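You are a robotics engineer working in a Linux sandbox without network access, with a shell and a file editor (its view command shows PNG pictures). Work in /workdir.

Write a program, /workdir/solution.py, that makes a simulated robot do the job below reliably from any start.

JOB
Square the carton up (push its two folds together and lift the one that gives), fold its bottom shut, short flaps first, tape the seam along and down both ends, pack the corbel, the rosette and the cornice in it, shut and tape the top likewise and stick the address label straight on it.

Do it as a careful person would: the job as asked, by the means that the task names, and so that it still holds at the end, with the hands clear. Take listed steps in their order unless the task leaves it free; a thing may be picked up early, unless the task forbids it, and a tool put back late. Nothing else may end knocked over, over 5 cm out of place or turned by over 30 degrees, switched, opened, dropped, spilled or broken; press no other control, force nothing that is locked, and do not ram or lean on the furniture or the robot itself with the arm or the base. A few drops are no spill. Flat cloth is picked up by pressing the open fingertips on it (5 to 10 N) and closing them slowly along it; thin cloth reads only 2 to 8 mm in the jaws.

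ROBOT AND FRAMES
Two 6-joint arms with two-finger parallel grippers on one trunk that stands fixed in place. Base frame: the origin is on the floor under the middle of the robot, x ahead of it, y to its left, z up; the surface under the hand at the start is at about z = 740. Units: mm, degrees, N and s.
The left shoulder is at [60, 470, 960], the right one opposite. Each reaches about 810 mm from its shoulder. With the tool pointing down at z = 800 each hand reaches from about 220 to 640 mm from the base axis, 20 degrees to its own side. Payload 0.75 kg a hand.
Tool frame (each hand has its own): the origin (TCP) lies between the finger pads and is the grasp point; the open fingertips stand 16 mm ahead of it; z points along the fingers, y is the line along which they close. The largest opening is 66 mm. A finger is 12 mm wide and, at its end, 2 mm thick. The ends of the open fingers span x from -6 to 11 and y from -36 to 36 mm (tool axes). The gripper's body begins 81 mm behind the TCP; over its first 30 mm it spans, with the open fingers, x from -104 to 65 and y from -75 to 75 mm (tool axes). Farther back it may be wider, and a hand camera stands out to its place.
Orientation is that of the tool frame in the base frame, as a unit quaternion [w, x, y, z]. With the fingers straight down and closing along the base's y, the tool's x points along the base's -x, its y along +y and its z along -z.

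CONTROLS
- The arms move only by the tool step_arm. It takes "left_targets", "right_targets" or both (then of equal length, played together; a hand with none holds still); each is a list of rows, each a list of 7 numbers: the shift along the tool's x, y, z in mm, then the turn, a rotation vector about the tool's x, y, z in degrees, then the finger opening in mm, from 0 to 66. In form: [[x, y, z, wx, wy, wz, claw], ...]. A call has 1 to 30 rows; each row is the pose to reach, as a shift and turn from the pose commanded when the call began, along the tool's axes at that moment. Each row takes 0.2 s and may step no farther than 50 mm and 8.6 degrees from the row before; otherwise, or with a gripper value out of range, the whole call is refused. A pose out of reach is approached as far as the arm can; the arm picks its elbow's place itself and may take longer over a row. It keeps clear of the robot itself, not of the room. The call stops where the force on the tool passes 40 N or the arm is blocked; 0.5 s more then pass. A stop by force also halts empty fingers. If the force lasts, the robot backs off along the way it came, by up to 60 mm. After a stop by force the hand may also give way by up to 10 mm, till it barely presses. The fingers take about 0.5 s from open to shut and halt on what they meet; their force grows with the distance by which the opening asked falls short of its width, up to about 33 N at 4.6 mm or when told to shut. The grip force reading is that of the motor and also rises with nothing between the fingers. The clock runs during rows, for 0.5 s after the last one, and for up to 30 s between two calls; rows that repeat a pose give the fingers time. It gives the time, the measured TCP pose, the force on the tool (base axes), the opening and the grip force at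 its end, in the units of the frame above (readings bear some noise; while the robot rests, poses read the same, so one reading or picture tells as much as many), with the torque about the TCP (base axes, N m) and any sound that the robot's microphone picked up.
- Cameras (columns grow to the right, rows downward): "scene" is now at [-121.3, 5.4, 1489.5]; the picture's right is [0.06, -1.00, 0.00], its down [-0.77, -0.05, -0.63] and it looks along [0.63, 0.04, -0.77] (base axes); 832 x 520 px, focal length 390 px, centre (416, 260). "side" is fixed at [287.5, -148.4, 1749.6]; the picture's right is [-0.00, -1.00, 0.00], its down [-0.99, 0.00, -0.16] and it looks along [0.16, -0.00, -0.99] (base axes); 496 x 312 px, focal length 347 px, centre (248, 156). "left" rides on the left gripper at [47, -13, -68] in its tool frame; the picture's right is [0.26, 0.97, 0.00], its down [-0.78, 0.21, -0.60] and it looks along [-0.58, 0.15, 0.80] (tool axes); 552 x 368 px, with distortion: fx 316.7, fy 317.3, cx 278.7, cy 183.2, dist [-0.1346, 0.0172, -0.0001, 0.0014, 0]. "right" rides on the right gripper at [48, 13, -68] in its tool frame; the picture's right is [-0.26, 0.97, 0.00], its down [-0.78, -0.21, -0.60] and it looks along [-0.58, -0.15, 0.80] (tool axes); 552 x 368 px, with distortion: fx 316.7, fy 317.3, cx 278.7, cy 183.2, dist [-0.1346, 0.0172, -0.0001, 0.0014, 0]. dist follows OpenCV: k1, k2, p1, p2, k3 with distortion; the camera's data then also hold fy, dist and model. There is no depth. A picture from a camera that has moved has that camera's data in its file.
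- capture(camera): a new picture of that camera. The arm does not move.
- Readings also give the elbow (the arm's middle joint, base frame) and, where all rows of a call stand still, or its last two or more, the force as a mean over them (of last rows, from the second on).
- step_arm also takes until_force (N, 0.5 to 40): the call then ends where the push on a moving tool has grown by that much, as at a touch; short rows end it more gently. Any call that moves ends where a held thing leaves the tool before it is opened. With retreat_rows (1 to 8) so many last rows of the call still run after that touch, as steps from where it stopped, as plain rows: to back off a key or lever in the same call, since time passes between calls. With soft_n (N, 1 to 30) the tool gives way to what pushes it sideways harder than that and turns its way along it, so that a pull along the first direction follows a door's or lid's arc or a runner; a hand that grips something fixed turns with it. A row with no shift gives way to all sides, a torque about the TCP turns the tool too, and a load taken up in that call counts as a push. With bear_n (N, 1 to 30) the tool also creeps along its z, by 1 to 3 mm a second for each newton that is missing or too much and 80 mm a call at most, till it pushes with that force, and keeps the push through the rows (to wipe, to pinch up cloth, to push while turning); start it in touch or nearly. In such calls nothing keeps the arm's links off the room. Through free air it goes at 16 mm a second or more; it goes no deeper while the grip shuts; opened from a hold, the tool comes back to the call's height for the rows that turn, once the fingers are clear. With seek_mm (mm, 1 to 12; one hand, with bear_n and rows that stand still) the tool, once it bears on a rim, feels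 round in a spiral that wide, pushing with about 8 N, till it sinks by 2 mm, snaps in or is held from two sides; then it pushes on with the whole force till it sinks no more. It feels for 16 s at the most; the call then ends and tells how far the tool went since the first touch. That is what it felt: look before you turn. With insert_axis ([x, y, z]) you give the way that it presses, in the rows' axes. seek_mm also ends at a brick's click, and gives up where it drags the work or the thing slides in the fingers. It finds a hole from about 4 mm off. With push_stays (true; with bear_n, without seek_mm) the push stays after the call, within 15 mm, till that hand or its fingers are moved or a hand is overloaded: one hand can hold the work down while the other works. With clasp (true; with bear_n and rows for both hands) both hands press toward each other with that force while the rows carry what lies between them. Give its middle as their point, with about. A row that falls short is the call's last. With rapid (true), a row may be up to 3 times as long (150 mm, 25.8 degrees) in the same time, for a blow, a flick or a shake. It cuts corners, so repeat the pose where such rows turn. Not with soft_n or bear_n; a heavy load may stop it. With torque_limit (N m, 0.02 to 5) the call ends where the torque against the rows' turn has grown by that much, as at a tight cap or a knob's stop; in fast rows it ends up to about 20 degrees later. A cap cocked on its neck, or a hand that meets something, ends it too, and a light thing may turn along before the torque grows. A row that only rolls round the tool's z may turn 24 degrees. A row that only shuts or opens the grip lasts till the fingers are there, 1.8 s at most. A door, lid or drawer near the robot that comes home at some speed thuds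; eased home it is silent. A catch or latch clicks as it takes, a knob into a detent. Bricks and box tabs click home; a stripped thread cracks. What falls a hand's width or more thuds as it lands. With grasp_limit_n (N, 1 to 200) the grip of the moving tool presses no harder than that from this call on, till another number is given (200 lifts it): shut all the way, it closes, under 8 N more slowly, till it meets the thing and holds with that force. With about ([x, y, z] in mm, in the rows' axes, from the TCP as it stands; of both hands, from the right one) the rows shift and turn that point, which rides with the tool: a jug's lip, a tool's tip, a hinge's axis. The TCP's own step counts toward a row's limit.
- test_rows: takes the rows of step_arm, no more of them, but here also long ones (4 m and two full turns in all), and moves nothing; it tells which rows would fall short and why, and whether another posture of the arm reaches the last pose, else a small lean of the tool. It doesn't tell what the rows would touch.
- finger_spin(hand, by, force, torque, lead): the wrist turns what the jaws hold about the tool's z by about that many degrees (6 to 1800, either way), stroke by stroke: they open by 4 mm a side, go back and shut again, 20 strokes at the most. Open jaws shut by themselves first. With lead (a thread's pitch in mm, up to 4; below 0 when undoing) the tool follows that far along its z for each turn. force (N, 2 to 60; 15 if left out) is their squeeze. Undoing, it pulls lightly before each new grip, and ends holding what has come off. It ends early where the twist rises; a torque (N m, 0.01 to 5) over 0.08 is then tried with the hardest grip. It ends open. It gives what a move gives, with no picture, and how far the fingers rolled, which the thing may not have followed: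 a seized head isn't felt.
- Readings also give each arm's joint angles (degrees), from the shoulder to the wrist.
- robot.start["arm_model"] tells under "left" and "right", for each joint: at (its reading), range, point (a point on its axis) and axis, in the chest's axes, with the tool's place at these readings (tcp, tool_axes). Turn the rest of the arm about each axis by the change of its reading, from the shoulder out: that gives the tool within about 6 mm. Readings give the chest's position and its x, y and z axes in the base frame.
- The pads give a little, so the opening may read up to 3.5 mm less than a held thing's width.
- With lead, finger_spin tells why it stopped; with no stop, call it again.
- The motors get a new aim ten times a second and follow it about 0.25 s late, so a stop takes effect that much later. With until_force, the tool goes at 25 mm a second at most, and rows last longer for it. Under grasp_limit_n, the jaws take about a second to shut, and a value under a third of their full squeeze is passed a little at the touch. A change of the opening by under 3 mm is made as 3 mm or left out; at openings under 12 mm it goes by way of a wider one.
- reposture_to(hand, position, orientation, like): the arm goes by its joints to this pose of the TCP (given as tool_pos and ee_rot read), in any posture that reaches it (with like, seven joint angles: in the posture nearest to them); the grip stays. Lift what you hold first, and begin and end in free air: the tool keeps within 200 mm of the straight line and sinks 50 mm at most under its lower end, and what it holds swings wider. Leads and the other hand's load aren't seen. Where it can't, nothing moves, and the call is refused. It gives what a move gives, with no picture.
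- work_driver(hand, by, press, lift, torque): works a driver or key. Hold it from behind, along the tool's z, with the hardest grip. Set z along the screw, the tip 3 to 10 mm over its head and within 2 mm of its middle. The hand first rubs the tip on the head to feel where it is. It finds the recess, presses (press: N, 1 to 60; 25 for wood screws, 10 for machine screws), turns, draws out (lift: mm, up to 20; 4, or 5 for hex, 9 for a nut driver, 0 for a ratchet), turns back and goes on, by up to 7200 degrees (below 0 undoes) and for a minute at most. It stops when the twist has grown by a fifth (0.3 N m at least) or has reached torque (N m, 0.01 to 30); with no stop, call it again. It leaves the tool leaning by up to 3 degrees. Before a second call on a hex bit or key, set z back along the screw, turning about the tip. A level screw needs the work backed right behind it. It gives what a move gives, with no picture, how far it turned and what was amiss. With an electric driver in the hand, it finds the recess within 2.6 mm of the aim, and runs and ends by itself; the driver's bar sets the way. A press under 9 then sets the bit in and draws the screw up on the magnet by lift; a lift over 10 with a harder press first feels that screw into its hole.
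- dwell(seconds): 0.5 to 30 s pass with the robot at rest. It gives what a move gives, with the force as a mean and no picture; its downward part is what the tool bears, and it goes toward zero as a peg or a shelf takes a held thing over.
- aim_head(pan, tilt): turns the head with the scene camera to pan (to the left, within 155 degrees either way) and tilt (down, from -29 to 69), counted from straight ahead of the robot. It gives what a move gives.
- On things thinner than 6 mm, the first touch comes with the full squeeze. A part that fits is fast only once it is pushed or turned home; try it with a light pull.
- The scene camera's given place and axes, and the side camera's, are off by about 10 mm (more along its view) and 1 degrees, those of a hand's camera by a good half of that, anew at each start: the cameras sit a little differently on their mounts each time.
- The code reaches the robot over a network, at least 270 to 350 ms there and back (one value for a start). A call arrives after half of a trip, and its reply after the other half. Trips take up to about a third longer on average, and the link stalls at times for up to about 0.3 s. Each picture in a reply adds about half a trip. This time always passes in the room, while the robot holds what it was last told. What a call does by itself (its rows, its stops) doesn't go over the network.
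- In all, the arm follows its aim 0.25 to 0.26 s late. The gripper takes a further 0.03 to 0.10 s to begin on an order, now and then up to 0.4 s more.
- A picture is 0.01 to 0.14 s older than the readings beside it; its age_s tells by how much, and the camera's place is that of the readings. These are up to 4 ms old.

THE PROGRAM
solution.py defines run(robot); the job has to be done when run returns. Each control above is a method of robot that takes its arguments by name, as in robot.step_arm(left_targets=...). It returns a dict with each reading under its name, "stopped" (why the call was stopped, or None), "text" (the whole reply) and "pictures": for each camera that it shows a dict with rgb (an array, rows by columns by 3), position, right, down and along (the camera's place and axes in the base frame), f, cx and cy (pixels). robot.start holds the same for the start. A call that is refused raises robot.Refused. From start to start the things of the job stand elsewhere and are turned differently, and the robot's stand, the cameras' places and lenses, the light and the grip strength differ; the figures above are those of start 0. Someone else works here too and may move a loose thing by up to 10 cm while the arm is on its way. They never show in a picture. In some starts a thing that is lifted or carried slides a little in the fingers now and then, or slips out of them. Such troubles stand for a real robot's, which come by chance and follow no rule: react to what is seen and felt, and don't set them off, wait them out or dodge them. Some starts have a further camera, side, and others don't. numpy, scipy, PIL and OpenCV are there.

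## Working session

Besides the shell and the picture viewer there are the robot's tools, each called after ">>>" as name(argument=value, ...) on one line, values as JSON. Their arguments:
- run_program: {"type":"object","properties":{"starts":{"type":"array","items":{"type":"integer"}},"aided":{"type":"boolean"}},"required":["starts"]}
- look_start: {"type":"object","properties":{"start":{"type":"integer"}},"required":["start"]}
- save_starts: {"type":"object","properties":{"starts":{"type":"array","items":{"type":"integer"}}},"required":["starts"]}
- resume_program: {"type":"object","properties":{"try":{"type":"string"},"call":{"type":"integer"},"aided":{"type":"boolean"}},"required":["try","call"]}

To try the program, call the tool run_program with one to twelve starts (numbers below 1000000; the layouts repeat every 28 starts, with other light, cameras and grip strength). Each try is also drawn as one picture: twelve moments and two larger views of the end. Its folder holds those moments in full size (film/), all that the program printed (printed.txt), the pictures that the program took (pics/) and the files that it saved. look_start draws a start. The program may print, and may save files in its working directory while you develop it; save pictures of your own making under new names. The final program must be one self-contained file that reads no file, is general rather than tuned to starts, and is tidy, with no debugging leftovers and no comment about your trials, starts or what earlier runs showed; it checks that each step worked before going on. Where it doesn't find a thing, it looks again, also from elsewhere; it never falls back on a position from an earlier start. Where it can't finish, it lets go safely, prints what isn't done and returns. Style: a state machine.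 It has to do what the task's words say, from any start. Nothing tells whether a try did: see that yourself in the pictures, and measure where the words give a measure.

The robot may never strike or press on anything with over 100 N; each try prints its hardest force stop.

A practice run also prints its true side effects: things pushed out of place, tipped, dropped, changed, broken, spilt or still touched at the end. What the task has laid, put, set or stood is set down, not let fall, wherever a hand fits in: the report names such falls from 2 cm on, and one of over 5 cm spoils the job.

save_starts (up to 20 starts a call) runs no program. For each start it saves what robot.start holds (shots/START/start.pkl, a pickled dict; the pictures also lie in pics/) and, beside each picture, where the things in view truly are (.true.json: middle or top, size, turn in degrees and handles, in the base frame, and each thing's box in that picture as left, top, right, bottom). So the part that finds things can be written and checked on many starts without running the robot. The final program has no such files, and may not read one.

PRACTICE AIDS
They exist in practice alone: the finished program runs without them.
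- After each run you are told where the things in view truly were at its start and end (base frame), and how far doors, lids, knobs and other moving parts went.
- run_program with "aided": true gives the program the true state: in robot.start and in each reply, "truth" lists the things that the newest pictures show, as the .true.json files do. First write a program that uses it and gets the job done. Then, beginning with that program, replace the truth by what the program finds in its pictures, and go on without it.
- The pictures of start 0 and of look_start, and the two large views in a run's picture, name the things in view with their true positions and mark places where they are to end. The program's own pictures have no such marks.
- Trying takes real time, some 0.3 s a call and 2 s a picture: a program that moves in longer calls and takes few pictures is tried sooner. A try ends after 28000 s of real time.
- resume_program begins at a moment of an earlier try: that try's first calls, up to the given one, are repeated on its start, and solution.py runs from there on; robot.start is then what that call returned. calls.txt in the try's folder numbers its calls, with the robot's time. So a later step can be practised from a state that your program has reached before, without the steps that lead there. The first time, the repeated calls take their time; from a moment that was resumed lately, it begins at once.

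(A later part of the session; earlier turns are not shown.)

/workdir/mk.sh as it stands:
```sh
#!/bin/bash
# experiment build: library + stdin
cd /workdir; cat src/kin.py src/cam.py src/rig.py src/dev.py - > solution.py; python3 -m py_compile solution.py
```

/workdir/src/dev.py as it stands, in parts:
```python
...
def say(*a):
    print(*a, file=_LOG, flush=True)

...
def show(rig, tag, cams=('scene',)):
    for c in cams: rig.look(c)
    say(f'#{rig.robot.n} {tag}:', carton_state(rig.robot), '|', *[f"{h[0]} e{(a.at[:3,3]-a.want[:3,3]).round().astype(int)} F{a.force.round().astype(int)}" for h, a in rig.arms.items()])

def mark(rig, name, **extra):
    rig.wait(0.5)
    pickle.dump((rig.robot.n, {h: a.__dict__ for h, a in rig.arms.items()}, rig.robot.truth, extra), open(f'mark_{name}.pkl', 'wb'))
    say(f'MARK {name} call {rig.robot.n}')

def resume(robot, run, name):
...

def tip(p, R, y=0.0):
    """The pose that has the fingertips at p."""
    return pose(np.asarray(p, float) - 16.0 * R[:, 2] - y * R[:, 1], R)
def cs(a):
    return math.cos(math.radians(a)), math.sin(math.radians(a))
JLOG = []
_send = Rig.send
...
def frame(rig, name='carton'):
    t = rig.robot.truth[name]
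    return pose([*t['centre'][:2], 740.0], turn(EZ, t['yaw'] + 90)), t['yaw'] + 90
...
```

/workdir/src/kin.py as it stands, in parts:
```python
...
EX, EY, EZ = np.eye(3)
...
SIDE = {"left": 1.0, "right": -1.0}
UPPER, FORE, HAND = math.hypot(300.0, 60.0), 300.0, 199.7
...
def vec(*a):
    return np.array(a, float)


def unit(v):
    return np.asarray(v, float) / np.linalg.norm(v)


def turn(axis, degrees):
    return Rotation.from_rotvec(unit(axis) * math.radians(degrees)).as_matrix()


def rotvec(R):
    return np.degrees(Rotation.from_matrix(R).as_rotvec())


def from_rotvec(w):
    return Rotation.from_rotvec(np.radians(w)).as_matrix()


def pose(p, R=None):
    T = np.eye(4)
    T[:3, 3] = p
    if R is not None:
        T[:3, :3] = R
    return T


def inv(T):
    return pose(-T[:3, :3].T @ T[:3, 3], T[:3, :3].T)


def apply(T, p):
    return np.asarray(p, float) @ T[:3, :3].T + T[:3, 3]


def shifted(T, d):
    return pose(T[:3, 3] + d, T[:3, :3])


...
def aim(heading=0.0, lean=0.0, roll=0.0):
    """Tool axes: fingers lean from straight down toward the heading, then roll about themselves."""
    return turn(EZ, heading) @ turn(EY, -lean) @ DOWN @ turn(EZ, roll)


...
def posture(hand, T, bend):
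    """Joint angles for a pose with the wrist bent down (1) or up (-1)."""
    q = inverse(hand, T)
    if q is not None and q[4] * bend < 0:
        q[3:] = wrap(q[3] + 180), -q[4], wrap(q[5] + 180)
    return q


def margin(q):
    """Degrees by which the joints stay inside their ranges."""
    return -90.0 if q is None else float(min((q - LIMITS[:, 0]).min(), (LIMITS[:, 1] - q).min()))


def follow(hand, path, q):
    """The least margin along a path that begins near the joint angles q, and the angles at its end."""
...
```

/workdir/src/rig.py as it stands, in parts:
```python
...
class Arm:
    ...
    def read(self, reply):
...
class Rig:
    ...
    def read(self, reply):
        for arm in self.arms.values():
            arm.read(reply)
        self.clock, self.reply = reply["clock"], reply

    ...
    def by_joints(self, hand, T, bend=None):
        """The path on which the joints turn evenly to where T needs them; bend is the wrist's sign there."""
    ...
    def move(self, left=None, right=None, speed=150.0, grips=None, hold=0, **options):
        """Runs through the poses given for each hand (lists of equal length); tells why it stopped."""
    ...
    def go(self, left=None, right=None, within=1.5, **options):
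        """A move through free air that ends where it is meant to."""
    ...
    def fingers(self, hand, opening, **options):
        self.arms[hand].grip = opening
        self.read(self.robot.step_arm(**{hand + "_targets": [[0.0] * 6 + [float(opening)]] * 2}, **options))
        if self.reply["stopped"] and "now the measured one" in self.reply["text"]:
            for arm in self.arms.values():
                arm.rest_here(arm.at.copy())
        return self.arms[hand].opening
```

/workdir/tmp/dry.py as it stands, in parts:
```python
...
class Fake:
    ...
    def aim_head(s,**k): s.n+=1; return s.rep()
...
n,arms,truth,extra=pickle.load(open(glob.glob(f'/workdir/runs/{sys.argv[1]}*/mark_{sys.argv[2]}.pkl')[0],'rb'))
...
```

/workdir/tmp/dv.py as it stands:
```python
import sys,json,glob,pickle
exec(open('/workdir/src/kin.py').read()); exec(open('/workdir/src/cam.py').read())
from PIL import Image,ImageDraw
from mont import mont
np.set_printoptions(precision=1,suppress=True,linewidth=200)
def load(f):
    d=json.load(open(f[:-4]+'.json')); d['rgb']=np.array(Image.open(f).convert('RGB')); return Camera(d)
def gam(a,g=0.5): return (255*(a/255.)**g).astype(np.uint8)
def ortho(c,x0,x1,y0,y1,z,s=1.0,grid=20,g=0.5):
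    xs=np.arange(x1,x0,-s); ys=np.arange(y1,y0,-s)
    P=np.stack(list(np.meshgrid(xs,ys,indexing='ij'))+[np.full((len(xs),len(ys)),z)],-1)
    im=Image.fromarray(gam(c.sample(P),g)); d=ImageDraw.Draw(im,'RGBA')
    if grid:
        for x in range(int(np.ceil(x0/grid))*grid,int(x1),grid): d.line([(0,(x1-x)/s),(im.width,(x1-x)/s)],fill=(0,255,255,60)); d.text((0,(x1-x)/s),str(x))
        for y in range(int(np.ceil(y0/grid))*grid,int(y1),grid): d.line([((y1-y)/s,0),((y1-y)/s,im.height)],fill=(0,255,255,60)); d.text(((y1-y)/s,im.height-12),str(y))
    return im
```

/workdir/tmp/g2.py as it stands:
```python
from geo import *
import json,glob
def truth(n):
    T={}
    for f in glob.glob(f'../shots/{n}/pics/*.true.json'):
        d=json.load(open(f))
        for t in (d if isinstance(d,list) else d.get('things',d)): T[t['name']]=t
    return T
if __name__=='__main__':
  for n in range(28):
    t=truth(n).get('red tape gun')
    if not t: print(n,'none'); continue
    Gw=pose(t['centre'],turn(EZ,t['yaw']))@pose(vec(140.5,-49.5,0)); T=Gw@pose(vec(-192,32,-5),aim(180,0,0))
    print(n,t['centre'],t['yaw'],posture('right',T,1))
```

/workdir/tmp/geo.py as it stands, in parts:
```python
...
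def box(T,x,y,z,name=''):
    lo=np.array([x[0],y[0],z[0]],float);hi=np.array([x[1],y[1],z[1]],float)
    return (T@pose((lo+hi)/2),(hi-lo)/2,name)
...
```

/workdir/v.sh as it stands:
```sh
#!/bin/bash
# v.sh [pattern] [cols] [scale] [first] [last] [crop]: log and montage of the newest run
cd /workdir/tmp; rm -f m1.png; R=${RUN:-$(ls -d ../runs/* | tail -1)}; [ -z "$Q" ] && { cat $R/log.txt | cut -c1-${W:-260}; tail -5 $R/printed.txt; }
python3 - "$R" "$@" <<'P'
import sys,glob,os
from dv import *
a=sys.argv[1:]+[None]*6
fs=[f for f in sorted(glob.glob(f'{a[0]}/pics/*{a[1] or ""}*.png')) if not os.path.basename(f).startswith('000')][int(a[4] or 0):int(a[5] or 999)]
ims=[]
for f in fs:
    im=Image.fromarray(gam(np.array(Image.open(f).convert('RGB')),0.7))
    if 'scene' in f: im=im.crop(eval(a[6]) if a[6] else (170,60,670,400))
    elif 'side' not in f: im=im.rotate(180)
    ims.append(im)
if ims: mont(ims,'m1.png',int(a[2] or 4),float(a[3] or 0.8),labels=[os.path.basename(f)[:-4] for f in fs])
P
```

View /workdir/tmp/m1.png

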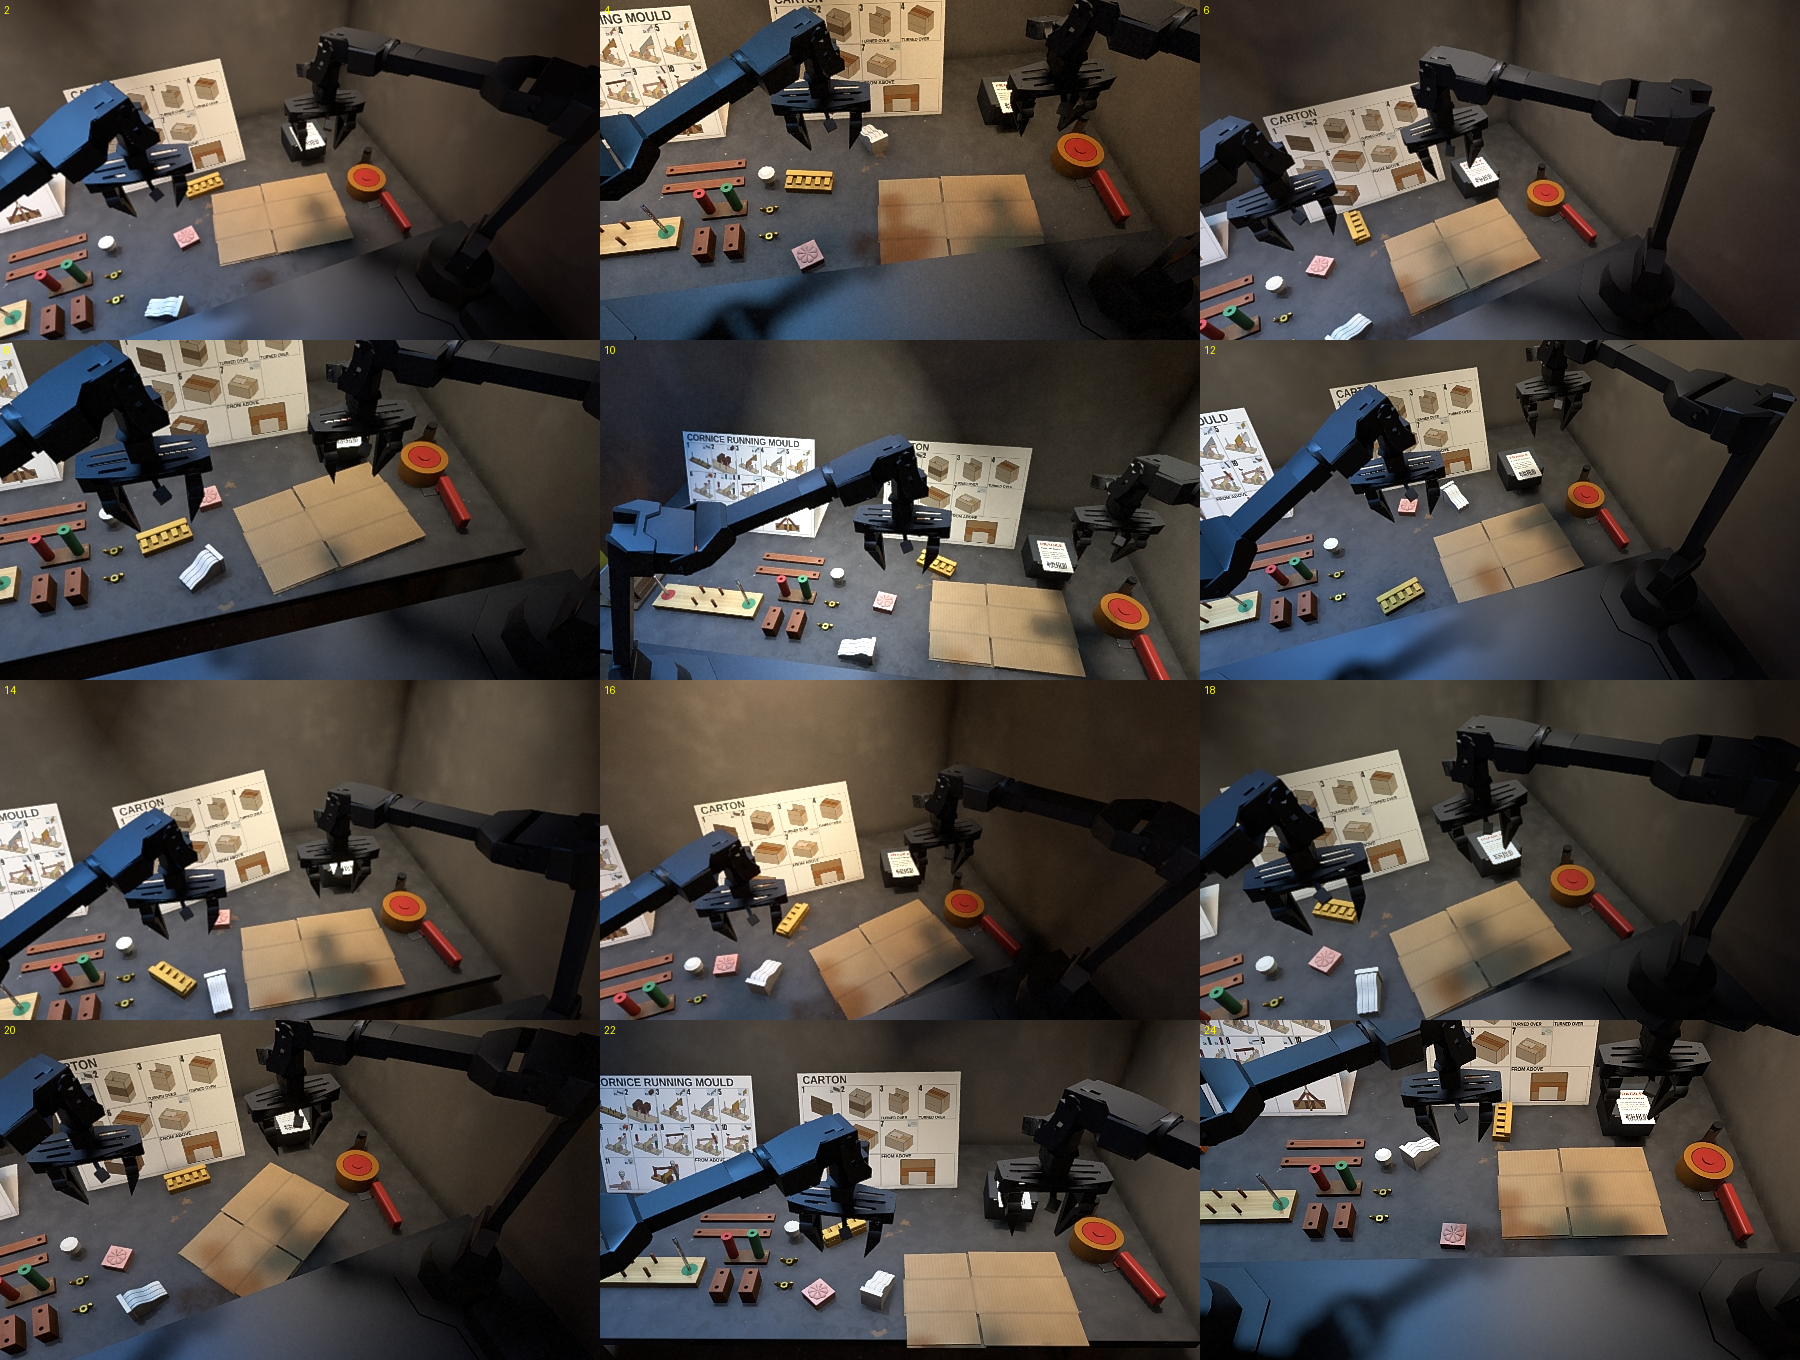

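```bash
cd /workdir; cat > tmp/run.py <<'E'
def run(robot):
    rig,x=resume(robot,'046','upright'); L,R=rig.left,rig.right
    say({k:(v['centre'],v['yaw']) for k,v in rig.robot.truth.items() if k in('corbel','cornice','rosette','address label','red tape gun')})
    rig.go(left=rig.by_joints('left',tip([330,300,1020],aim(-30,10)),1))
    rig.go(right=rig.by_joints('right',tip([300,-400,1020],aim(30,10)),1))
    rig.go(right=rig.by_joints('right',tip([80,-100,930],aim(60,10))))
    rig.robot.aim_head(pan=0,tilt=69); show(rig,'over',('scene','right'))
    d=R.told[:3,:3].T@vec(0,0,-5)
    r=rig.robot.test_rows(right_targets=[[*(d*i).tolist(),0,0,0,66] for i in range(1,25)])
    say(r['text'])
E
./mk.sh < tmp/run.py
```

```text
(no output)
```

>>> resume_program(try="runs/046_start15", call=355, aided=true)

```text
start 15: the program ran to its end; ended at 598 s after 13 calls; force stops 0; side effects: none; picture: runs/047_start15/film.png
truly, at the start (base frame, mm): corbel middle [631.0, -51.0, 765.0], turned -94.0 degrees; carton inside top [398.0, -140.0, 818.0], turned -90.0 degrees; rosette middle [560.0, 111.0, 751.0], turned -10.0 degrees; cornice middle [644.0, -221.0, 757.0], turned -154.0 degrees; address label middle [635.0, -365.0, 815.0], turned -90.0 degrees; mould stock middle [485.0, 760.0, 811.0], turned -90.0 degrees; mould slipper middle [405.0, 560.0, 800.0], turned -90.0 degrees; zinc cornice profile middle [485.0, 820.0, 794.0], turned -90.0 degrees; carton back bottom flap middle [354.0, -290.0, 751.0], turned to 0.0 degrees (shut 90.0, open 0.0); carton back wall middle [440.0, -290.0, 751.0], turned to 178.0 degrees (shut 90.0, open 0.0); packing piece middle [420.0, 880.0, 805.0], turned -90.0 degrees; carton back top flap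 middle [526.0, -290.0, 751.0], turned to 0.0 degrees (shut 90.0, open 0.0); red tape gun middle [449.0, -521.0, 769.0], turned 2.0 degrees; carton front bottom flap middle [354.0, -140.0, 742.0], turned to 0.0 degrees (shut 90.0, open 0.0); red pillar middle [455.0, 360.0, 784.0], turned -90.0 degrees; carton left bottom flap middle [358.0, -110.0, 748.0], turned to 0.0 degrees (shut 90.0, open 0.0)
truly, at the end (base frame, mm): carton middle [313.0, -119.0, 790.0], turned 89.0 degrees; corbel middle [631.0, -51.0, 765.0], turned -94.0 degrees; rosette middle [560.0, 111.0, 751.0], turned -10.0 degrees; cornice middle [644.0, -221.0, 757.0], turned -154.0 degrees; address label middle [635.0, -365.0, 815.0], turned -90.0 degrees; carton front top flap middle [313.0, -119.0, 876.0], turned to 0.3 degrees (shut 90.0, open 0.0); green pillar middle [455.0, 300.0, 789.0], turned -90.0 degrees; cheek block middle [360.0, 298.0, 760.0], turned -90.0 degrees; cheek block middle [360.0, 360.0, 760.0], turned -90.0 degrees; red pillar middle [455.0, 360.0, 784.0], turned -90.0 degrees; brass wing nut middle [370.0, 228.0, 750.0], turned -90.0 degrees; brass wing nut middle [440.0, 228.0, 750.0], turned -90.0 degrees; carton right top flap middle [391.0, -10.0, 873.0], turned to -0.0 degrees (shut 90.0, open 0.0); carton left top flap middle [388.0, -224.0, 873.0], turned to 0.0 degrees (shut 90.0, open 0.0); carton front bottom flap middle [352.0, -120.0, 742.0], turned to 90.3 degrees (shut 90.0, open 0.0); push knob middle [525.0, 230.0, 763.0], turned -90.0 degrees
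truly, parts that move: carton back bottom flap turns from 90 (shut) to 0 (open) degrees: 0 at the start, 0 to 90 on the way, 89.8 at the end; carton back wall turns from 90 (shut) to 0 (open) degrees: 178 at the start, 92.5 to 178 on the way, 92.5 at the end; carton back top flap turns from 90 (shut) to 0 (open) degrees: 0 at the start, -1.6 to 1.1 on the way, -1.4 at the end; carton front bottom flap turns from 90 (shut) to 0 (open) degrees: 0 at the start, 0 to 90.4 on the way, 90.3 at the end; carton left bottom flap turns from 90 (shut) to 0 (open) degrees: 0 at the start, 0 to 91.6 on the way, 90 at the end; carton left wall turns from 90 (shut) to 0 (open) degrees: 87.5 at the start, 87.5 to 87.5 on the way, 87.5 at the end; carton right wall turns from 90 (shut) to 0 (open) degrees: 87.5 at the start, 87.5 to 87.5 on the way, 87.5 at the end; carton right top flap turns from 90 (shut) to 0 (open) degrees: -0 at the start, -0 to -0 on the way, -0 at the end
```

```bash
cd /workdir; W=900 ./v.sh "" 2 1 0 9 "(0,0,832,520)"
```

```text
{'corbel': ([631.0, -51.0, 765.0], -94.0), 'rosette': ([560.0, 111.0, 751.0], -10.0), 'cornice': ([644.0, -221.0, 757.0], -154.0), 'address label': ([635.0, -365.0, 815.0], -90.0), 'red tape gun': ([452.0, -517.0, 769.0], 1.0)}
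#367 over: c[313, -119, 790] y89.0 t90 L=88? B=92? R=88? b[90? 90? 90 90? ] t[0 -0 0 -1? ]  | l e[0 0 4] F[ 3 -2  0] r e[0 1 0] F[ 0 -6  0]
    368 right hand would fall short: row 20, 21, 22, 23, 24 (row 20: the arm would meet the robot's body; short by 4.0 mm and 0.0 degrees; no clear posture reaches the last pose from here)
right hand would fall short: row 20, 21, 22, 23, 24 (row 20: the arm would meet the robot's body; short by 4.0 mm and 0.0 degrees; no clear posture reaches the last pose from here)
```

View /workdir/tmp/m1.png

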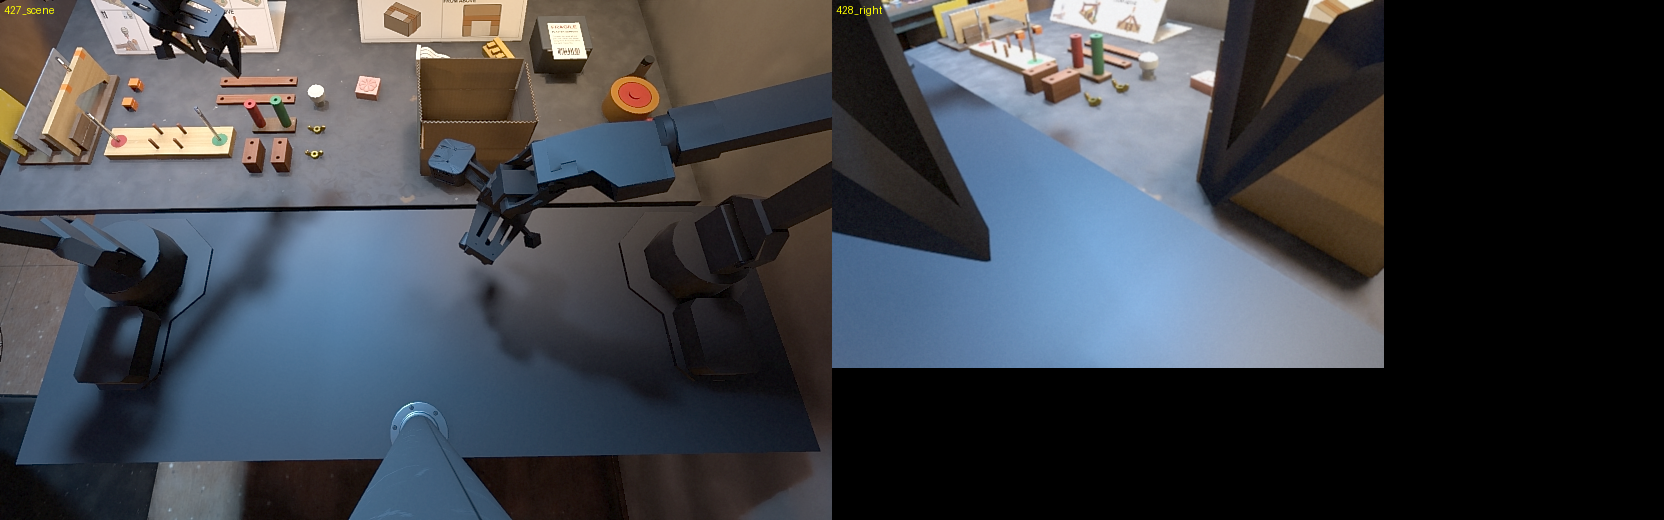

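```bash
cd /workdir
cat > src/space.py <<'E'


TABLE, DECK = 740.0, 833.0


def cs(degrees):
    return math.cos(math.radians(degrees)), math.sin(math.radians(degrees))


def tip(point, R):
    """The tool pose that has the middle between the fingertips at a point."""
    return pose(np.asarray(point, float) - 16.0 * R[:, 2], R)


def tip_of(T):
    return T[:3, 3] + 16.0 * T[:3, 2]


def raised(T, height):
    return shifted(T, height * EZ)


def heading_of(T):
    return math.degrees(math.atan2(T[1, 0], T[0, 0]))


def placed(x, y, z, heading):
    return pose(vec(x, y, z), turn(EZ, heading))


def shoulder(hand):
    return vec(60.0, 470.0 * SIDE[hand], 960.0)


def bearing(hand, point):
    d = point - shoulder(hand)
    return math.degrees(math.atan2(d[1], d[0]))


def lattice(x, y, z, step=19.0):
    """Points on the faces of a box."""
    axes = [np.linspace(a, b, max(2, math.ceil(abs(b - a) / step) + 1)) for a, b in (x, y, z)]
    P = np.stack(np.meshgrid(*axes, indexing="ij"), -1).reshape(-1, 3)
    return P[((P == P.min(0)) | (P == P.max(0))).any(1)]


BODY = np.vstack([lattice((-22, 22), (-75, 75), (-135, -81)), lattice((-104, -66), (-24, 24), (-137, -98)),
                  lattice((28, 65), (-28, 28), (-100, -60)), lattice((-32, 32), (-32, 32), (-225, -135), 32.0)])


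def fingers_at(opening):
    """Points on the outer corners of both fingers, in the tool frame."""
    return np.array([(a * (6 + 0.3 * d), b * (opening / 2 + 2 + 0.27 * d), 16.0 - d)
                     for d in (0, 8, 16, 30, 45, 60, 80) for a in (-1, 0, 1) for b in (-1, 1)])


def clearance(points, blocks):
    """The least distance from points to blocks, each given by the pose of its foot and its size."""
    least = 999.0
    for foot, size in blocks:
        d = np.abs(apply(inv(foot), points) - vec(0, 0, size[2] / 2)) - np.asarray(size) / 2
        least = min(least, float((np.linalg.norm(np.maximum(d, 0), axis=1) + np.minimum(d.max(1), 0)).min()))
    return least


def at_ease(hand, T):
    """Whether the arm reaches T with its wrist bent down and with room to give."""
    q = posture(hand, T, 1)
    stretch = np.linalg.norm(T[:3, 3] - HAND * T[:3, 2] - shoulder(hand))
    return margin(q) > 6 and stretch < 592 and q[4] > 20


def around(arm, B):
    """A level path round the shoulder on which the tool turns about the vertical, and little else."""
    A, S = arm.want, shoulder(arm.hand)
    M = B[:3, :3] @ A[:3, :3].T
    yaw = math.degrees(math.atan2(M[1, 0] - M[0, 1], M[0, 0] + M[1, 1]))
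    rest = rotvec(turn(EZ, -yaw) @ M)
    ends = [vec(np.hypot(*(T[:2, 3] - S[:2])), bearing(arm.hand, T[:3, 3]), T[2, 3]) for T in (A, B)]
    for yaw in (yaw, yaw - math.copysign(360, yaw)):
        path = []
        for u in np.linspace(0, 1, 13 + int(abs(yaw) / 12))[1:]:
            r, a, z = ends[0] * (1 - u) + ends[1] * u
            path.append(pose(vec(*(S[:2] + r * vec(*cs(a))), z), turn(EZ, yaw * u) @ from_rotvec(rest * u) @ A[:3, :3]))
        if follow(arm.hand, path, arm.q_want)[0] > 2:
            return path
    return None


class Frame:
    """Coordinates on a thing: s along its heading, n to the left of that, z up from a level on it."""

    def __init__(self, foot, level=0.0):
        self.T, self.heading = raised(foot, level), heading_of(foot)

    def point(self, s, n, z):
        return apply(self.T, vec(s, n, z))

    def vector(self, s, n, z):
        return self.T[:3, :3] @ vec(s, n, z)

    def tip(self, s, n, z, heading=0.0, lean=0.0, roll=0.0, tilt=0.0):
        """Fingertips at a point; a tilt tips the fingers to the left of their heading."""
        h = self.heading + heading
        return tip(self.point(s, n, z), turn(vec(*cs(h), 0), tilt) @ aim(h, lean, roll))
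E
python3 - <<'P'
import re
s=open('/workdir/src/dev.py').read()
s=s.replace('''def tip(p, R, y=0.0):
    """The pose that has the fingertips at p."""
    return pose(np.asarray(p, float) - 16.0 * R[:, 2] - y * R[:, 1], R)
def cs(a):
    return math.cos(math.radians(a)), math.sin(math.radians(a))
''','')
open('/workdir/src/dev.py','w').write(s)
P
sed -i 's#src/rig.py src/dev.py#src/rig.py src/space.py src/dev.py#' mk.sh
cat > tmp/t.py <<'E'
from g2 import truth
exec(open('/workdir/src/kin.py').read()); exec(open('/workdir/src/space.py').read())
import itertools,time
SZ={"corbel":(85,48,50),"cornice":(110,44,34),"rosette":(52,52,22)}
for n in range(28):
    t=truth(n); out=[]
    for nm in SZ:
        if nm not in t: out.append(nm+' ?'); continue
        F=Frame(placed(*t[nm]['centre'][:2],740,t[nm]['yaw']))
        opts=sorted(itertools.product(('left','right'),range(0,360,90 if nm=='rosette' else 180),(0,-8,8,-15,15),(5,12,20,28,36,44),(0,-7,7),(0,-15)),key=lambda o:abs(o[2])/2+o[3]/8+abs(o[4])-o[5]/8)
        for h,d,m,l,tl,a in opts:
            T=F.tip(a*cs(d)[0],a*cs(d)[1],8,d+m,l,0,tl)
            if at_ease(h,T) and at_ease(h,raised(T,70)): out.append(f'{nm} {h[0]} m{m} l{l} t{tl} a{a}'); break
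        else: out.append(f'{nm} NONE {t[nm]["centre"]} {t[nm]["yaw"]}')
    print(n,' | '.join(out))
E
cd tmp; python3 t.py
```

```text
0 corbel r m0 l5 t0 a0 | cornice l m0 l5 t-7 a0 | rosette l m0 l5 t0 a0
1 corbel l m0 l12 t0 a0 | cornice NONE [613.0, 31.0, 757.0] -149.0 | rosette l m0 l5 t0 a0
2 corbel l m0 l5 t0 a0 | cornice NONE [598.0, -45.0, 757.0] -84.0 | rosette l m0 l5 t0 a0
3 corbel l m0 l5 t0 a0 | cornice l m0 l5 t0 a0 | rosette r m0 l5 t0 a0
4 corbel r m0 l20 t0 a0 | cornice l m0 l5 t0 a0 | rosette l m0 l5 t0 a0
5 corbel r m0 l36 t0 a-15 | cornice r m0 l5 t0 a0 | rosette l m0 l5 t0 a0
6 corbel l m0 l5 t0 a0 | cornice l m-15 l44 t0 a-15 | rosette l m0 l5 t0 a0
7 corbel l m0 l5 t0 a0 | cornice l m0 l12 t0 a0 | rosette l m0 l5 t0 a0
8 corbel l m0 l5 t0 a0 | cornice l m0 l5 t0 a0 | rosette l m15 l44 t0 a-15
9 corbel l m0 l5 t0 a0 | cornice l m-8 l44 t0 a-15 | rosette l m0 l5 t0 a0
10 corbel l m0 l5 t0 a0 | cornice r m0 l28 t0 a0 | rosette l m0 l5 t0 a0
11 corbel l m0 l5 t0 a0 | cornice r m0 l44 t0 a-15 | rosette l m0 l5 t0 a0
12 corbel r m0 l5 t0 a0 | cornice l m0 l5 t0 a0 | rosette l m0 l44 t0 a0
13 corbel l m0 l5 t0 a0 | cornice l m0 l28 t0 a0 | rosette l m0 l5 t0 a0
14 corbel l m0 l5 t0 a0 | cornice l m0 l5 t0 a0 | rosette NONE [622.0, -7.0, 751.0] 82.0
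15 corbel NONE [631.0, -51.0, 765.0] -94.0 | cornice r m0 l20 t0 a0 | rosette l m0 l12 t0 a0
16 corbel l m0 l5 t0 a0 | cornice l m0 l36 t0 a-15 | rosette l m0 l5 t0 a0
17 corbel NONE [592.0, 59.0, 765.0] -117.0 | cornice l m0 l5 t0 a0 | rosette l m0 l5 t0 a0
18 corbel l m0 l5 t0 a0 | cornice NONE [586.0, 67.0, 757.0] -127.0 | rosette l m0 l5 t0 a0
19 corbel l m0 l5 t0 a0 | cornice l m0 l12 t0 a0 | rosette r m0 l5 t0 a0
20 corbel l m0 l5 t0 a0 | cornice r m-15 l36 t0 a0 | rosette l m0 l5 t0 a0
21 corbel l m0 l5 t0 a0 | cornice l m0 l20 t0 a0 | rosette l m0 l5 t0 a0
22 corbel l m0 l5 t0 a0 | cornice l m0 l36 t0 a0 | rosette l m0 l5 t0 a0
23 corbel l m0 l5 t0 a0 | cornice l m0 l36 t0 a-15 | rosette l m0 l5 t0 a0
24 corbel l m0 l5 t0 a0 | cornice r m8 l44 t0 a-15 | rosette l m0 l5 t0 a0
25 corbel l m0 l5 t0 a0 | cornice l m0 l5 t0 a0 | rosette r m-8 l44 t0 a-15
26 corbel l m0 l5 t0 a0 | cornice l m0 l12 t0 a0 | rosette r m0 l36 t0 a-15
27 corbel l m0 l5 t0 a0 | cornice r m0 l20 t0 a0 | rosette l m0 l36 t0 a0
```

```bash
cd /workdir; cat > tmp/run.py <<'E'
SZ={"corbel":(85,48,50),"cornice":(110,44,34),"rosette":(52,52,22)}
def run(robot):
    import itertools
    rig,x=resume(robot,'046','upright'); L,R=rig.left,rig.right
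    dry=type(robot).__name__=='Fake'
    def item(nm):
        t=rig.robot.truth[nm]; return placed(*t['centre'][:2],t['foot_top_z'][0],t['yaw'])
    def tell(nm): t=rig.robot.truth[nm]; say('   ',nm,t['centre'],t['yaw'],t['tilt'],t['foot_top_z'])
    def over(h,T,z=980,**k):
        a=rig.arms[h]; up=lambda T: raised(T,max(0,z-tip_of(T)[2]))
        if tip_of(a.want)[2]<z-1: rig.move(**{h:up(a.want)})
        p=around(a,up(T)) if a.q_want[4]>0 else None
        rig.move(**{h:p or rig.by_joints(h,up(T),1)},**k)
    def grasp(nm):
        F=Frame(item(nm))
        opts=sorted(itertools.product(('left','right'),range(0,360,90 if nm=='rosette' else 180),(0,-8,8,-15,15),(5,12,20,28,36),(0,-7,7),(0,-15)),key=lambda o:abs(o[2])/2+o[3]/8+abs(o[4])-o[5]/8)
        for h,d,m,l,tl,a in opts:
            T=F.tip(a*cs(d)[0],a*cs(d)[1],8,d+m,l,0,tl)
            if at_ease(h,T) and at_ease(h,raised(T,70)): return h,T,l,a
    def park(nm,y):
        h,T,l,a=grasp(nm); arm=rig.arms[h]; hi=shifted(T,-60*T[:3,2]+vec(0,0,40))
        over(h,shifted(hi,-60*vec(*cs(bearing(h,T[:3,3])),0)),grips={h:66}); rig.go(**{h:hi}); show(rig,'hover '+nm,(h,))
        rig.go(**{h:T},speed=80); show(rig,'at',(h,)); rig.fingers(h,0); say('op',arm.opening); arm.load=1.0
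        rig.move(**{h:[raised(T,25),hi,shifted(hi,-60*vec(*cs(bearing(h,T[:3,3])),0))]},speed=100); show(rig,'up',(h,)); tell(nm)
        P=Frame(placed(50,y,DECK,-90*SIDE[h])).tip(a,0,10,0,l)
        over(h,P); rig.go(**{h:raised(P,15)}); show(rig,'above',('scene',)); tell(nm); rig.move(**{h:P},speed=40); show(rig,'down',('scene',));tell(nm); arm.load=0
        rig.fingers(h,66); rig.move(**{h:raised(P,100)}); 
        over(h,tip([250,400*SIDE[h],1000],aim(-30*SIDE[h],10))); show(rig,'parked'); tell(nm)
    rig.go(left=rig.by_joints('left',tip([330,300,1020],aim(-30,10)),1))
    rig.go(right=rig.by_joints('right',tip([300,-400,1020],aim(30,10)),1))
    rig.robot.aim_head(pan=-5,tilt=58)
    park('cornice',0)
    park('rosette',130)
    F=Frame(item('corbel')); p=F.point(22,0,34); b=bearing('right',p); d=vec(*cs(b),0); A=aim(b,40)
    over('right',tip(p-90*d,A),grips={'right':0}); rig.go(right=tip(p+vec(0,0,30),A)); show(rig,'hover',('right','scene'))
    R.push=vec(0,0,-5); rig.move(right=tip(p,A),speed=40,hold=1); show(rig,'press',('right','scene')); tell('corbel')
    e=unit(d+vec(0,0.7,0))
    rig.move(right=tip(p-90*e,A),speed=50); show(rig,'dragged',('right','scene')); tell('corbel')
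    R.push=vec(0,0,0); rig.move(right=raised(R.want,60)); show(rig,'off'); tell('corbel')
    if not dry: park('corbel',-130)
    mark(rig,'parked')
E
./mk.sh < tmp/run.py; python3 tmp/dry.py 046 upright
```

```text
5 hover cornice [ 32.5 -14.4 110.7  -0.4  73.7   2.6] [22.6 44.5 62.   1.5 53.6 -4.1]
6 at [ 32.5 -14.4 110.7  -0.4  73.7   2.6] [22.7 57.7 55.6  1.5 46.7 -4.2]
8 up [ 32.5 -14.4 110.7  -0.4  73.7   2.6] [22.5 32.6 83.9  1.7 43.6 -4.5]
12 above [ 32.5 -14.4 110.7  -0.4  73.7   2.6] [ 91.4  17.5 106.4  -0.8  36.1   2. ]
13 down [ 32.5 -14.4 110.7  -0.4  73.7   2.6] [ 91.4  19.1 107.3  -0.9  33.6   2.1]
17 parked [ 32.5 -14.4 110.7  -0.4  73.7   2.6] [ 18.  -37.2 131.5   2.1  75.9 -12.3]
19 hover rosette [38.2 50.  49.4 -6.  70.1 29.7] [ 18.  -37.2 131.5   2.1  75.9 -12.3]
20 at [37.6 60.7 47.8 -6.3 60.9 30.2] [ 18.  -37.2 131.5   2.1  75.9 -12.3]
22 up [38.5 36.1 75.3 -6.7 58.2 31.5] [ 18.  -37.2 131.5   2.1  75.9 -12.3]
25 above [ 91.9   0.6 128.7  -0.6  38.6   2.4] [ 18.  -37.2 131.5   2.1  75.9 -12.3]
26 down [ 91.9   2.7 129.8  -0.7  35.5   2.5] [ 18.  -37.2 131.5   2.1  75.9 -12.3]
30 parked [ 18.  -37.2 131.5   2.1  75.8 -12.3] [ 18.  -37.2 131.5   2.1  75.9 -12.3]
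32 hover [ 18.  -37.2 131.5   2.1  75.8 -12.3] [34.9 54.5 58.3  0.  27.2  0. ]
33 press [ 18.  -37.2 131.5   2.1  75.8 -12.3] [34.9 57.6 58.2 -0.  24.2  0. ]
  call 34: right q5 [ 30.8  43.1  88.4  17.3   9.  -20.2]
34 dragged [ 18.  -37.2 131.5   2.1  75.8 -12.3] [ 30.8  43.1  88.4  17.3   9.  -20.2]
  call 35: right q5 [ 30.8  41.8  89.8  14.7  10.7 -17.7]
35 off [ 18.  -37.2 131.5   2.1  75.8 -12.3] [ 30.8  36.   88.    9.6  16.2 -12.3]
time 91
```

```bash
cd /workdir; sed -i 's/rig.move(right=tip(p-90\*e,A),speed=50)/rig.move(right=tip(p-90*e,aim(b,22)),speed=50)/' tmp/run.py; ./mk.sh < tmp/run.py; python3 tmp/dry.py 046 upright | tail -4
```

```text
33 press [ 18.  -37.2 131.5   2.1  75.8 -12.3] [34.9 57.6 58.2 -0.  24.2  0. ]
34 dragged [ 18.  -37.2 131.5   2.1  75.8 -12.3] [31.2 48.8 68.7  2.1 40.6 -5. ]
35 off [ 18.  -37.2 131.5   2.1  75.8 -12.3] [31.2 43.3 66.8  1.9 48.  -4.7]
time 91
```

>>> resume_program(try="runs/046_start15", call=355, aided=true)

```text
start 15: the program crashed; ended at 700 s after 76 calls; force stops 1, the hardest at 40 N; side effects: cast cornice is still touched; picture: runs/048_start15/film.png
truly, at the start (base frame, mm): corbel middle [631.0, -51.0, 765.0], turned -94.0 degrees; carton inside top [398.0, -140.0, 818.0], turned -90.0 degrees; rosette middle [560.0, 111.0, 751.0], turned -10.0 degrees; cornice middle [644.0, -221.0, 757.0], turned -154.0 degrees; address label middle [635.0, -365.0, 815.0], turned -90.0 degrees; mould stock middle [485.0, 760.0, 811.0], turned -90.0 degrees; mould slipper middle [405.0, 560.0, 800.0], turned -90.0 degrees; zinc cornice profile middle [485.0, 820.0, 794.0], turned -90.0 degrees; carton back bottom flap middle [354.0, -290.0, 751.0], turned to 0.0 degrees (shut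 90.0, open 0.0); carton back wall middle [440.0, -290.0, 751.0], turned to 178.0 degrees (shut 90.0, open 0.0); packing piece middle [420.0, 880.0, 805.0], turned -90.0 degrees; carton back top flap middle [526.0, -290.0, 751.0], turned to 0.0 degrees (shut 90.0, open 0.0); red tape gun middle [449.0, -521.0, 769.0], turned 2.0 degrees; carton front bottom flap middle [354.0, -140.0, 742.0], turned to 0.0 degrees (shut 90.0, open 0.0); red pillar middle [455.0, 360.0, 784.0], turned -90.0 degrees; carton left bottom flap middle [358.0, -110.0, 748.0], turned to 0.0 degrees (shut 90.0, open 0.0)
truly, at the end (base frame, mm): carton middle [313.0, -119.0, 790.0], turned 89.0 degrees; corbel middle [634.0, -46.0, 765.0], turned -93.0 degrees; carton inside top [390.0, -120.0, 748.0], turned 89.0 degrees; rosette middle [567.0, 107.0, 751.0], turned -12.0 degrees; cornice middle [48.0, 0.0, 850.0], turned -90.0 degrees; address label middle [635.0, -365.0, 815.0], turned -90.0 degrees; carton back top flap middle [468.0, -115.0, 877.0], turned to -1.4 degrees (shut 90.0, open 0.0); carton back wall middle [467.0, -115.0, 790.0], turned to 92.5 degrees (shut 90.0, open 0.0); carton back bottom flap middle [429.0, -115.0, 742.0], turned to 89.8 degrees (shut 90.0, open 0.0); carton left top flap middle [388.0, -224.0, 873.0], turned to 0.0 degrees (shut 90.0, open 0.0); carton left wall middle [389.0, -224.0, 790.0], turned to 87.5 degrees (shut 90.0, open 0.0); carton left bottom flap middle [388.0, -186.0, 746.0], turned to 90.0 degrees (shut 90.0, open 0.0); carton right bottom flap middle [393.0, -49.0, 746.0], turned to 90.0 degrees (shut 90.0, open 0.0); carton right top flap middle [391.0, -10.0, 873.0], turned to -0.0 degrees (shut 90.0, open 0.0); carton right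 wall middle [392.0, -10.0, 790.0], turned to 87.5 degrees (shut 90.0, open 0.0); label feeder middle [661.0, -365.0, 777.0], turned -90.0 degrees
truly, parts that move: carton back bottom flap turns from 90 (shut) to 0 (open) degrees: 0 at the start, 0 to 89.8 on the way, 89.8 at the end; carton back wall turns from 90 (shut) to 0 (open) degrees: 178 at the start, 92.5 to 178 on the way, 92.5 at the end; carton back top flap turns from 90 (shut) to 0 (open) degrees: 0 at the start, -1.4 to 0 on the way, -1.4 at the end; carton front bottom flap turns from 90 (shut) to 0 (open) degrees: 0 at the start, 0 to 90.3 on the way, 90.3 at the end; carton left bottom flap turns from 90 (shut) to 0 (open) degrees: 0 at the start, 0 to 90 on the way, 90 at the end; carton right top flap turns from 90 (shut) to 0 (open) degrees: -0 at the start, -0 to -0 on the way, -0 at the end; carton left top flap turns from 90 (shut) to 0 (open) degrees: 0 at the start, 0 to 0 on the way, 0 at the end; carton right wall turns from 90 (shut) to 0 (open) degrees: 87.5 at the start, 87.5 to 87.5 on the way, 87.5 at the end
Traceback (most recent call last):
  File "solution.py", line 654, in run
    if not dry: park('corbel',-130)
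                ~~~~^^^^^^^^^^^^^^^
  File "solution.py", line 635, in park
    h,T,l,a=grasp(nm); arm=rig.arms[h]; hi=shifted(T,-60*T[:3,2]+vec(0,0,40))
    ^^^^^^^
TypeError: cannot unpack non-iterable NoneType object
```

```bash
cd /workdir; sed 's/c\[.*| l e/| l e/' $(ls -d runs/* | tail -1)/log.txt; tail -3 $(ls -d runs/* | tail -1)/printed.txt;  Q=1 ./v.sh "right" 4 0.8
```

```text
#369 hover cornice: | l e[0 0 4] F[ 2 -1 -2] r e[ 0 -3  0] F[ 8  3 -4]
#372 at: | l e[-1  0  5] F[ 2  0 -1] r e[1 1 0] F[-14  -6   3]
op 43.4
#375 up: | l e[-1 -1  5] F[ 2  0 -1] r e[-2  4 -3] F[12  5 -5]
    cornice [566.0, -249.0, 850.0] -154.0 1 [832.0, 867.0]
#383 above: | l e[-1  0  6] F[ 1 -1 -1] r e[-1  0  1] F[-1 12 -4]
    cornice [47.0, 1.0, 872.0] -90.0 1 [854.0, 889.0]
#385 down: | l e[-1  0  6] F[ 1 -1  1] r e[ 1 -2  0] F[-1  1  2]
    cornice [48.0, 0.0, 856.0] -90.0 1 [838.0, 873.0]
#390 parked: | l e[-1 -1  6] F[0 0 0] r e[4 0 1] F[5 1 0]
    cornice [48.0, 0.0, 850.0] -90.0 0 [833.0, 867.0]
#395 hover rosette: | l e[-1  0 -1] F[ 18 -14  -2] r e[ 2 -1  0] F[4 2 2]
   STOP 399 ['stopped in row 2 (left hand): the force on the tool passed its limit at 40 N (the readings are from after the stop); the commanded pose is now the measured one']
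#400 at: | l e[0 0 0] F[ 13 -10   3] r e[0 0 0] F[ 0 -1  0]
op 0.0
#403 up: | l e[ 2  0 -5] F[ 12 -10  -3] r e[0 0 0] F[-1  0  0]
    rosette [567.0, 107.0, 751.0] -12.0 0 [740.0, 762.0]
#409 above: | l e[ 0 -1  1] F[-1 -3 -4] r e[0 0 0] F[ 0 -1  0]
    rosette [567.0, 107.0, 751.0] -12.0 0 [740.0, 762.0]
#411 down: | l e[ 5 -2  1] F[ 0 -2  5] r e[0 0 0] F[ 0 -1 -1]
    rosette [567.0, 107.0, 751.0] -12.0 0 [740.0, 762.0]
#416 parked: | l e[1 4 7] F[ 7 -3  3] r e[0 0 0] F[ 0 -1 -1]
    rosette [567.0, 107.0, 751.0] -12.0 0 [740.0, 762.0]
#423 hover: | l e[0 5 6] F[ 2 -2  1] r e[ 0 -1 -1] F[16 11 -6]
#426 press: | l e[-1  5  6] F[ 2 -1  1] r e[-2 -5 -5] F[-11  -9  16]
    corbel [636.0, -46.0, 765.0] -93.0 0 [740.0, 790.0]
#429 dragged: | l e[-1  5  6] F[ 2 -2  0] r e[-10  -6 -24] F[12  7 -7]
    corbel [634.0, -46.0, 765.0] -93.0 0 [740.0, 790.0]
#431 off: | l e[-1  5  6] F[1 0 0] r e[-1  0 -4] F[ 2  0 -6]
    corbel [634.0, -46.0, 765.0] -93.0 0 [740.0, 790.0]
    h,T,l,a=grasp(nm); arm=rig.arms[h]; hi=shifted(T,-60*T[:3,2]+vec(0,0,40))
    ^^^^^^^
TypeError: cannot unpack non-iterable NoneType object
```

View /workdir/tmp/m1.png

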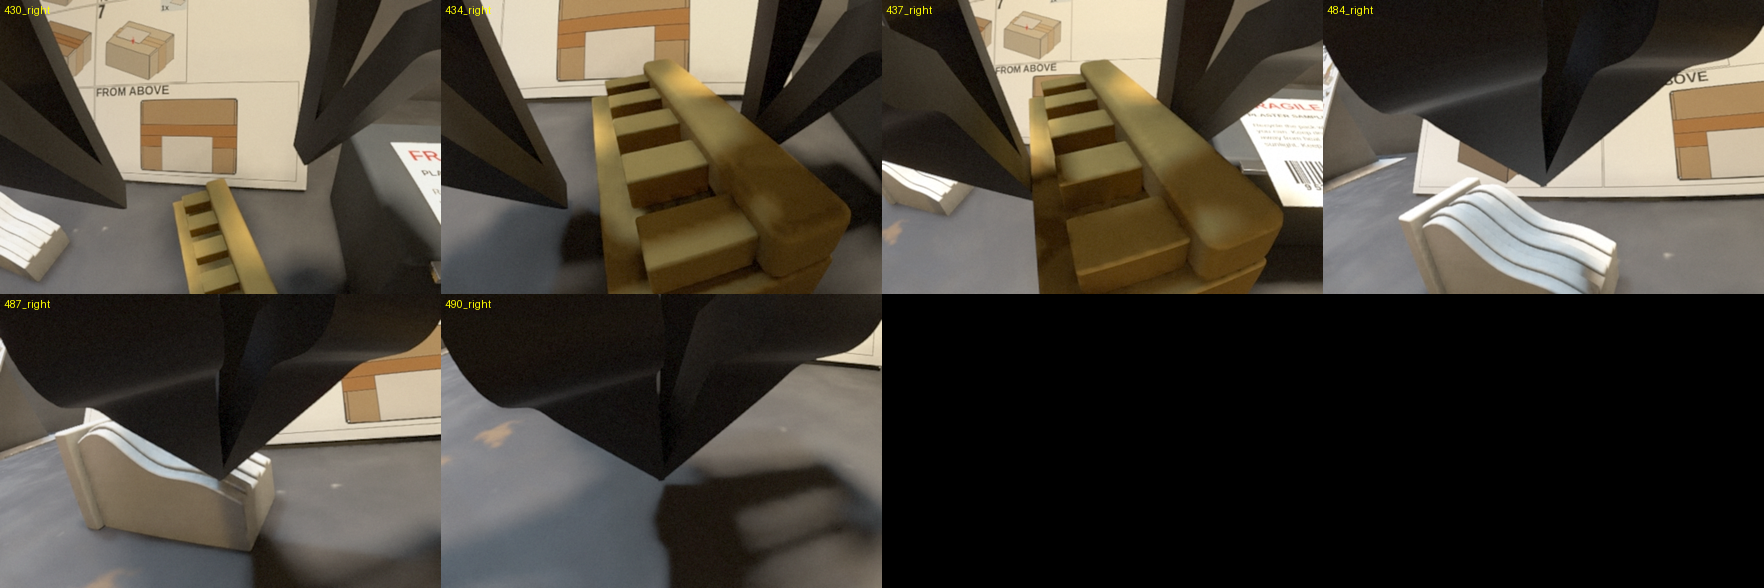

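```bash
cd /workdir; Q=1 ./v.sh "left" 3 1; ls -l --time-style=full-iso runs/048*/ runs/048*/pics | awk '{print $7,$9}' | grep -v json | cut -c1-8,19- | tr '\n' ' '
```

```text
    00:00:00 calls.txt 15:02:42 film 00:00:00 film.png 15:01:48 jlog.pkl 15:01:50 log.txt 15:01:50 pics 15:01:50 printed.txt 14:58:27 solution.py       00:00:00 430_right.png 00:00:00 434_right.png 00:00:00 437_right.png 00:00:00 445_scene.png 00:00:00 447_scene.png 00:00:00 452_scene.png 00:00:00 457_left.png 00:00:00 462_left.png 00:00:00 465_left.png 00:00:00 471_scene.png 00:00:00 473_scene.png 00:00:00 478_scene.png 00:00:00 484_right.png 00:00:00 485_scene.png 00:00:00 487_right.png 00:00:00 488_scene.png 00:00:00 490_right.png 00:00:00 491_scene.png 00:00:00 493_scene.png 
```

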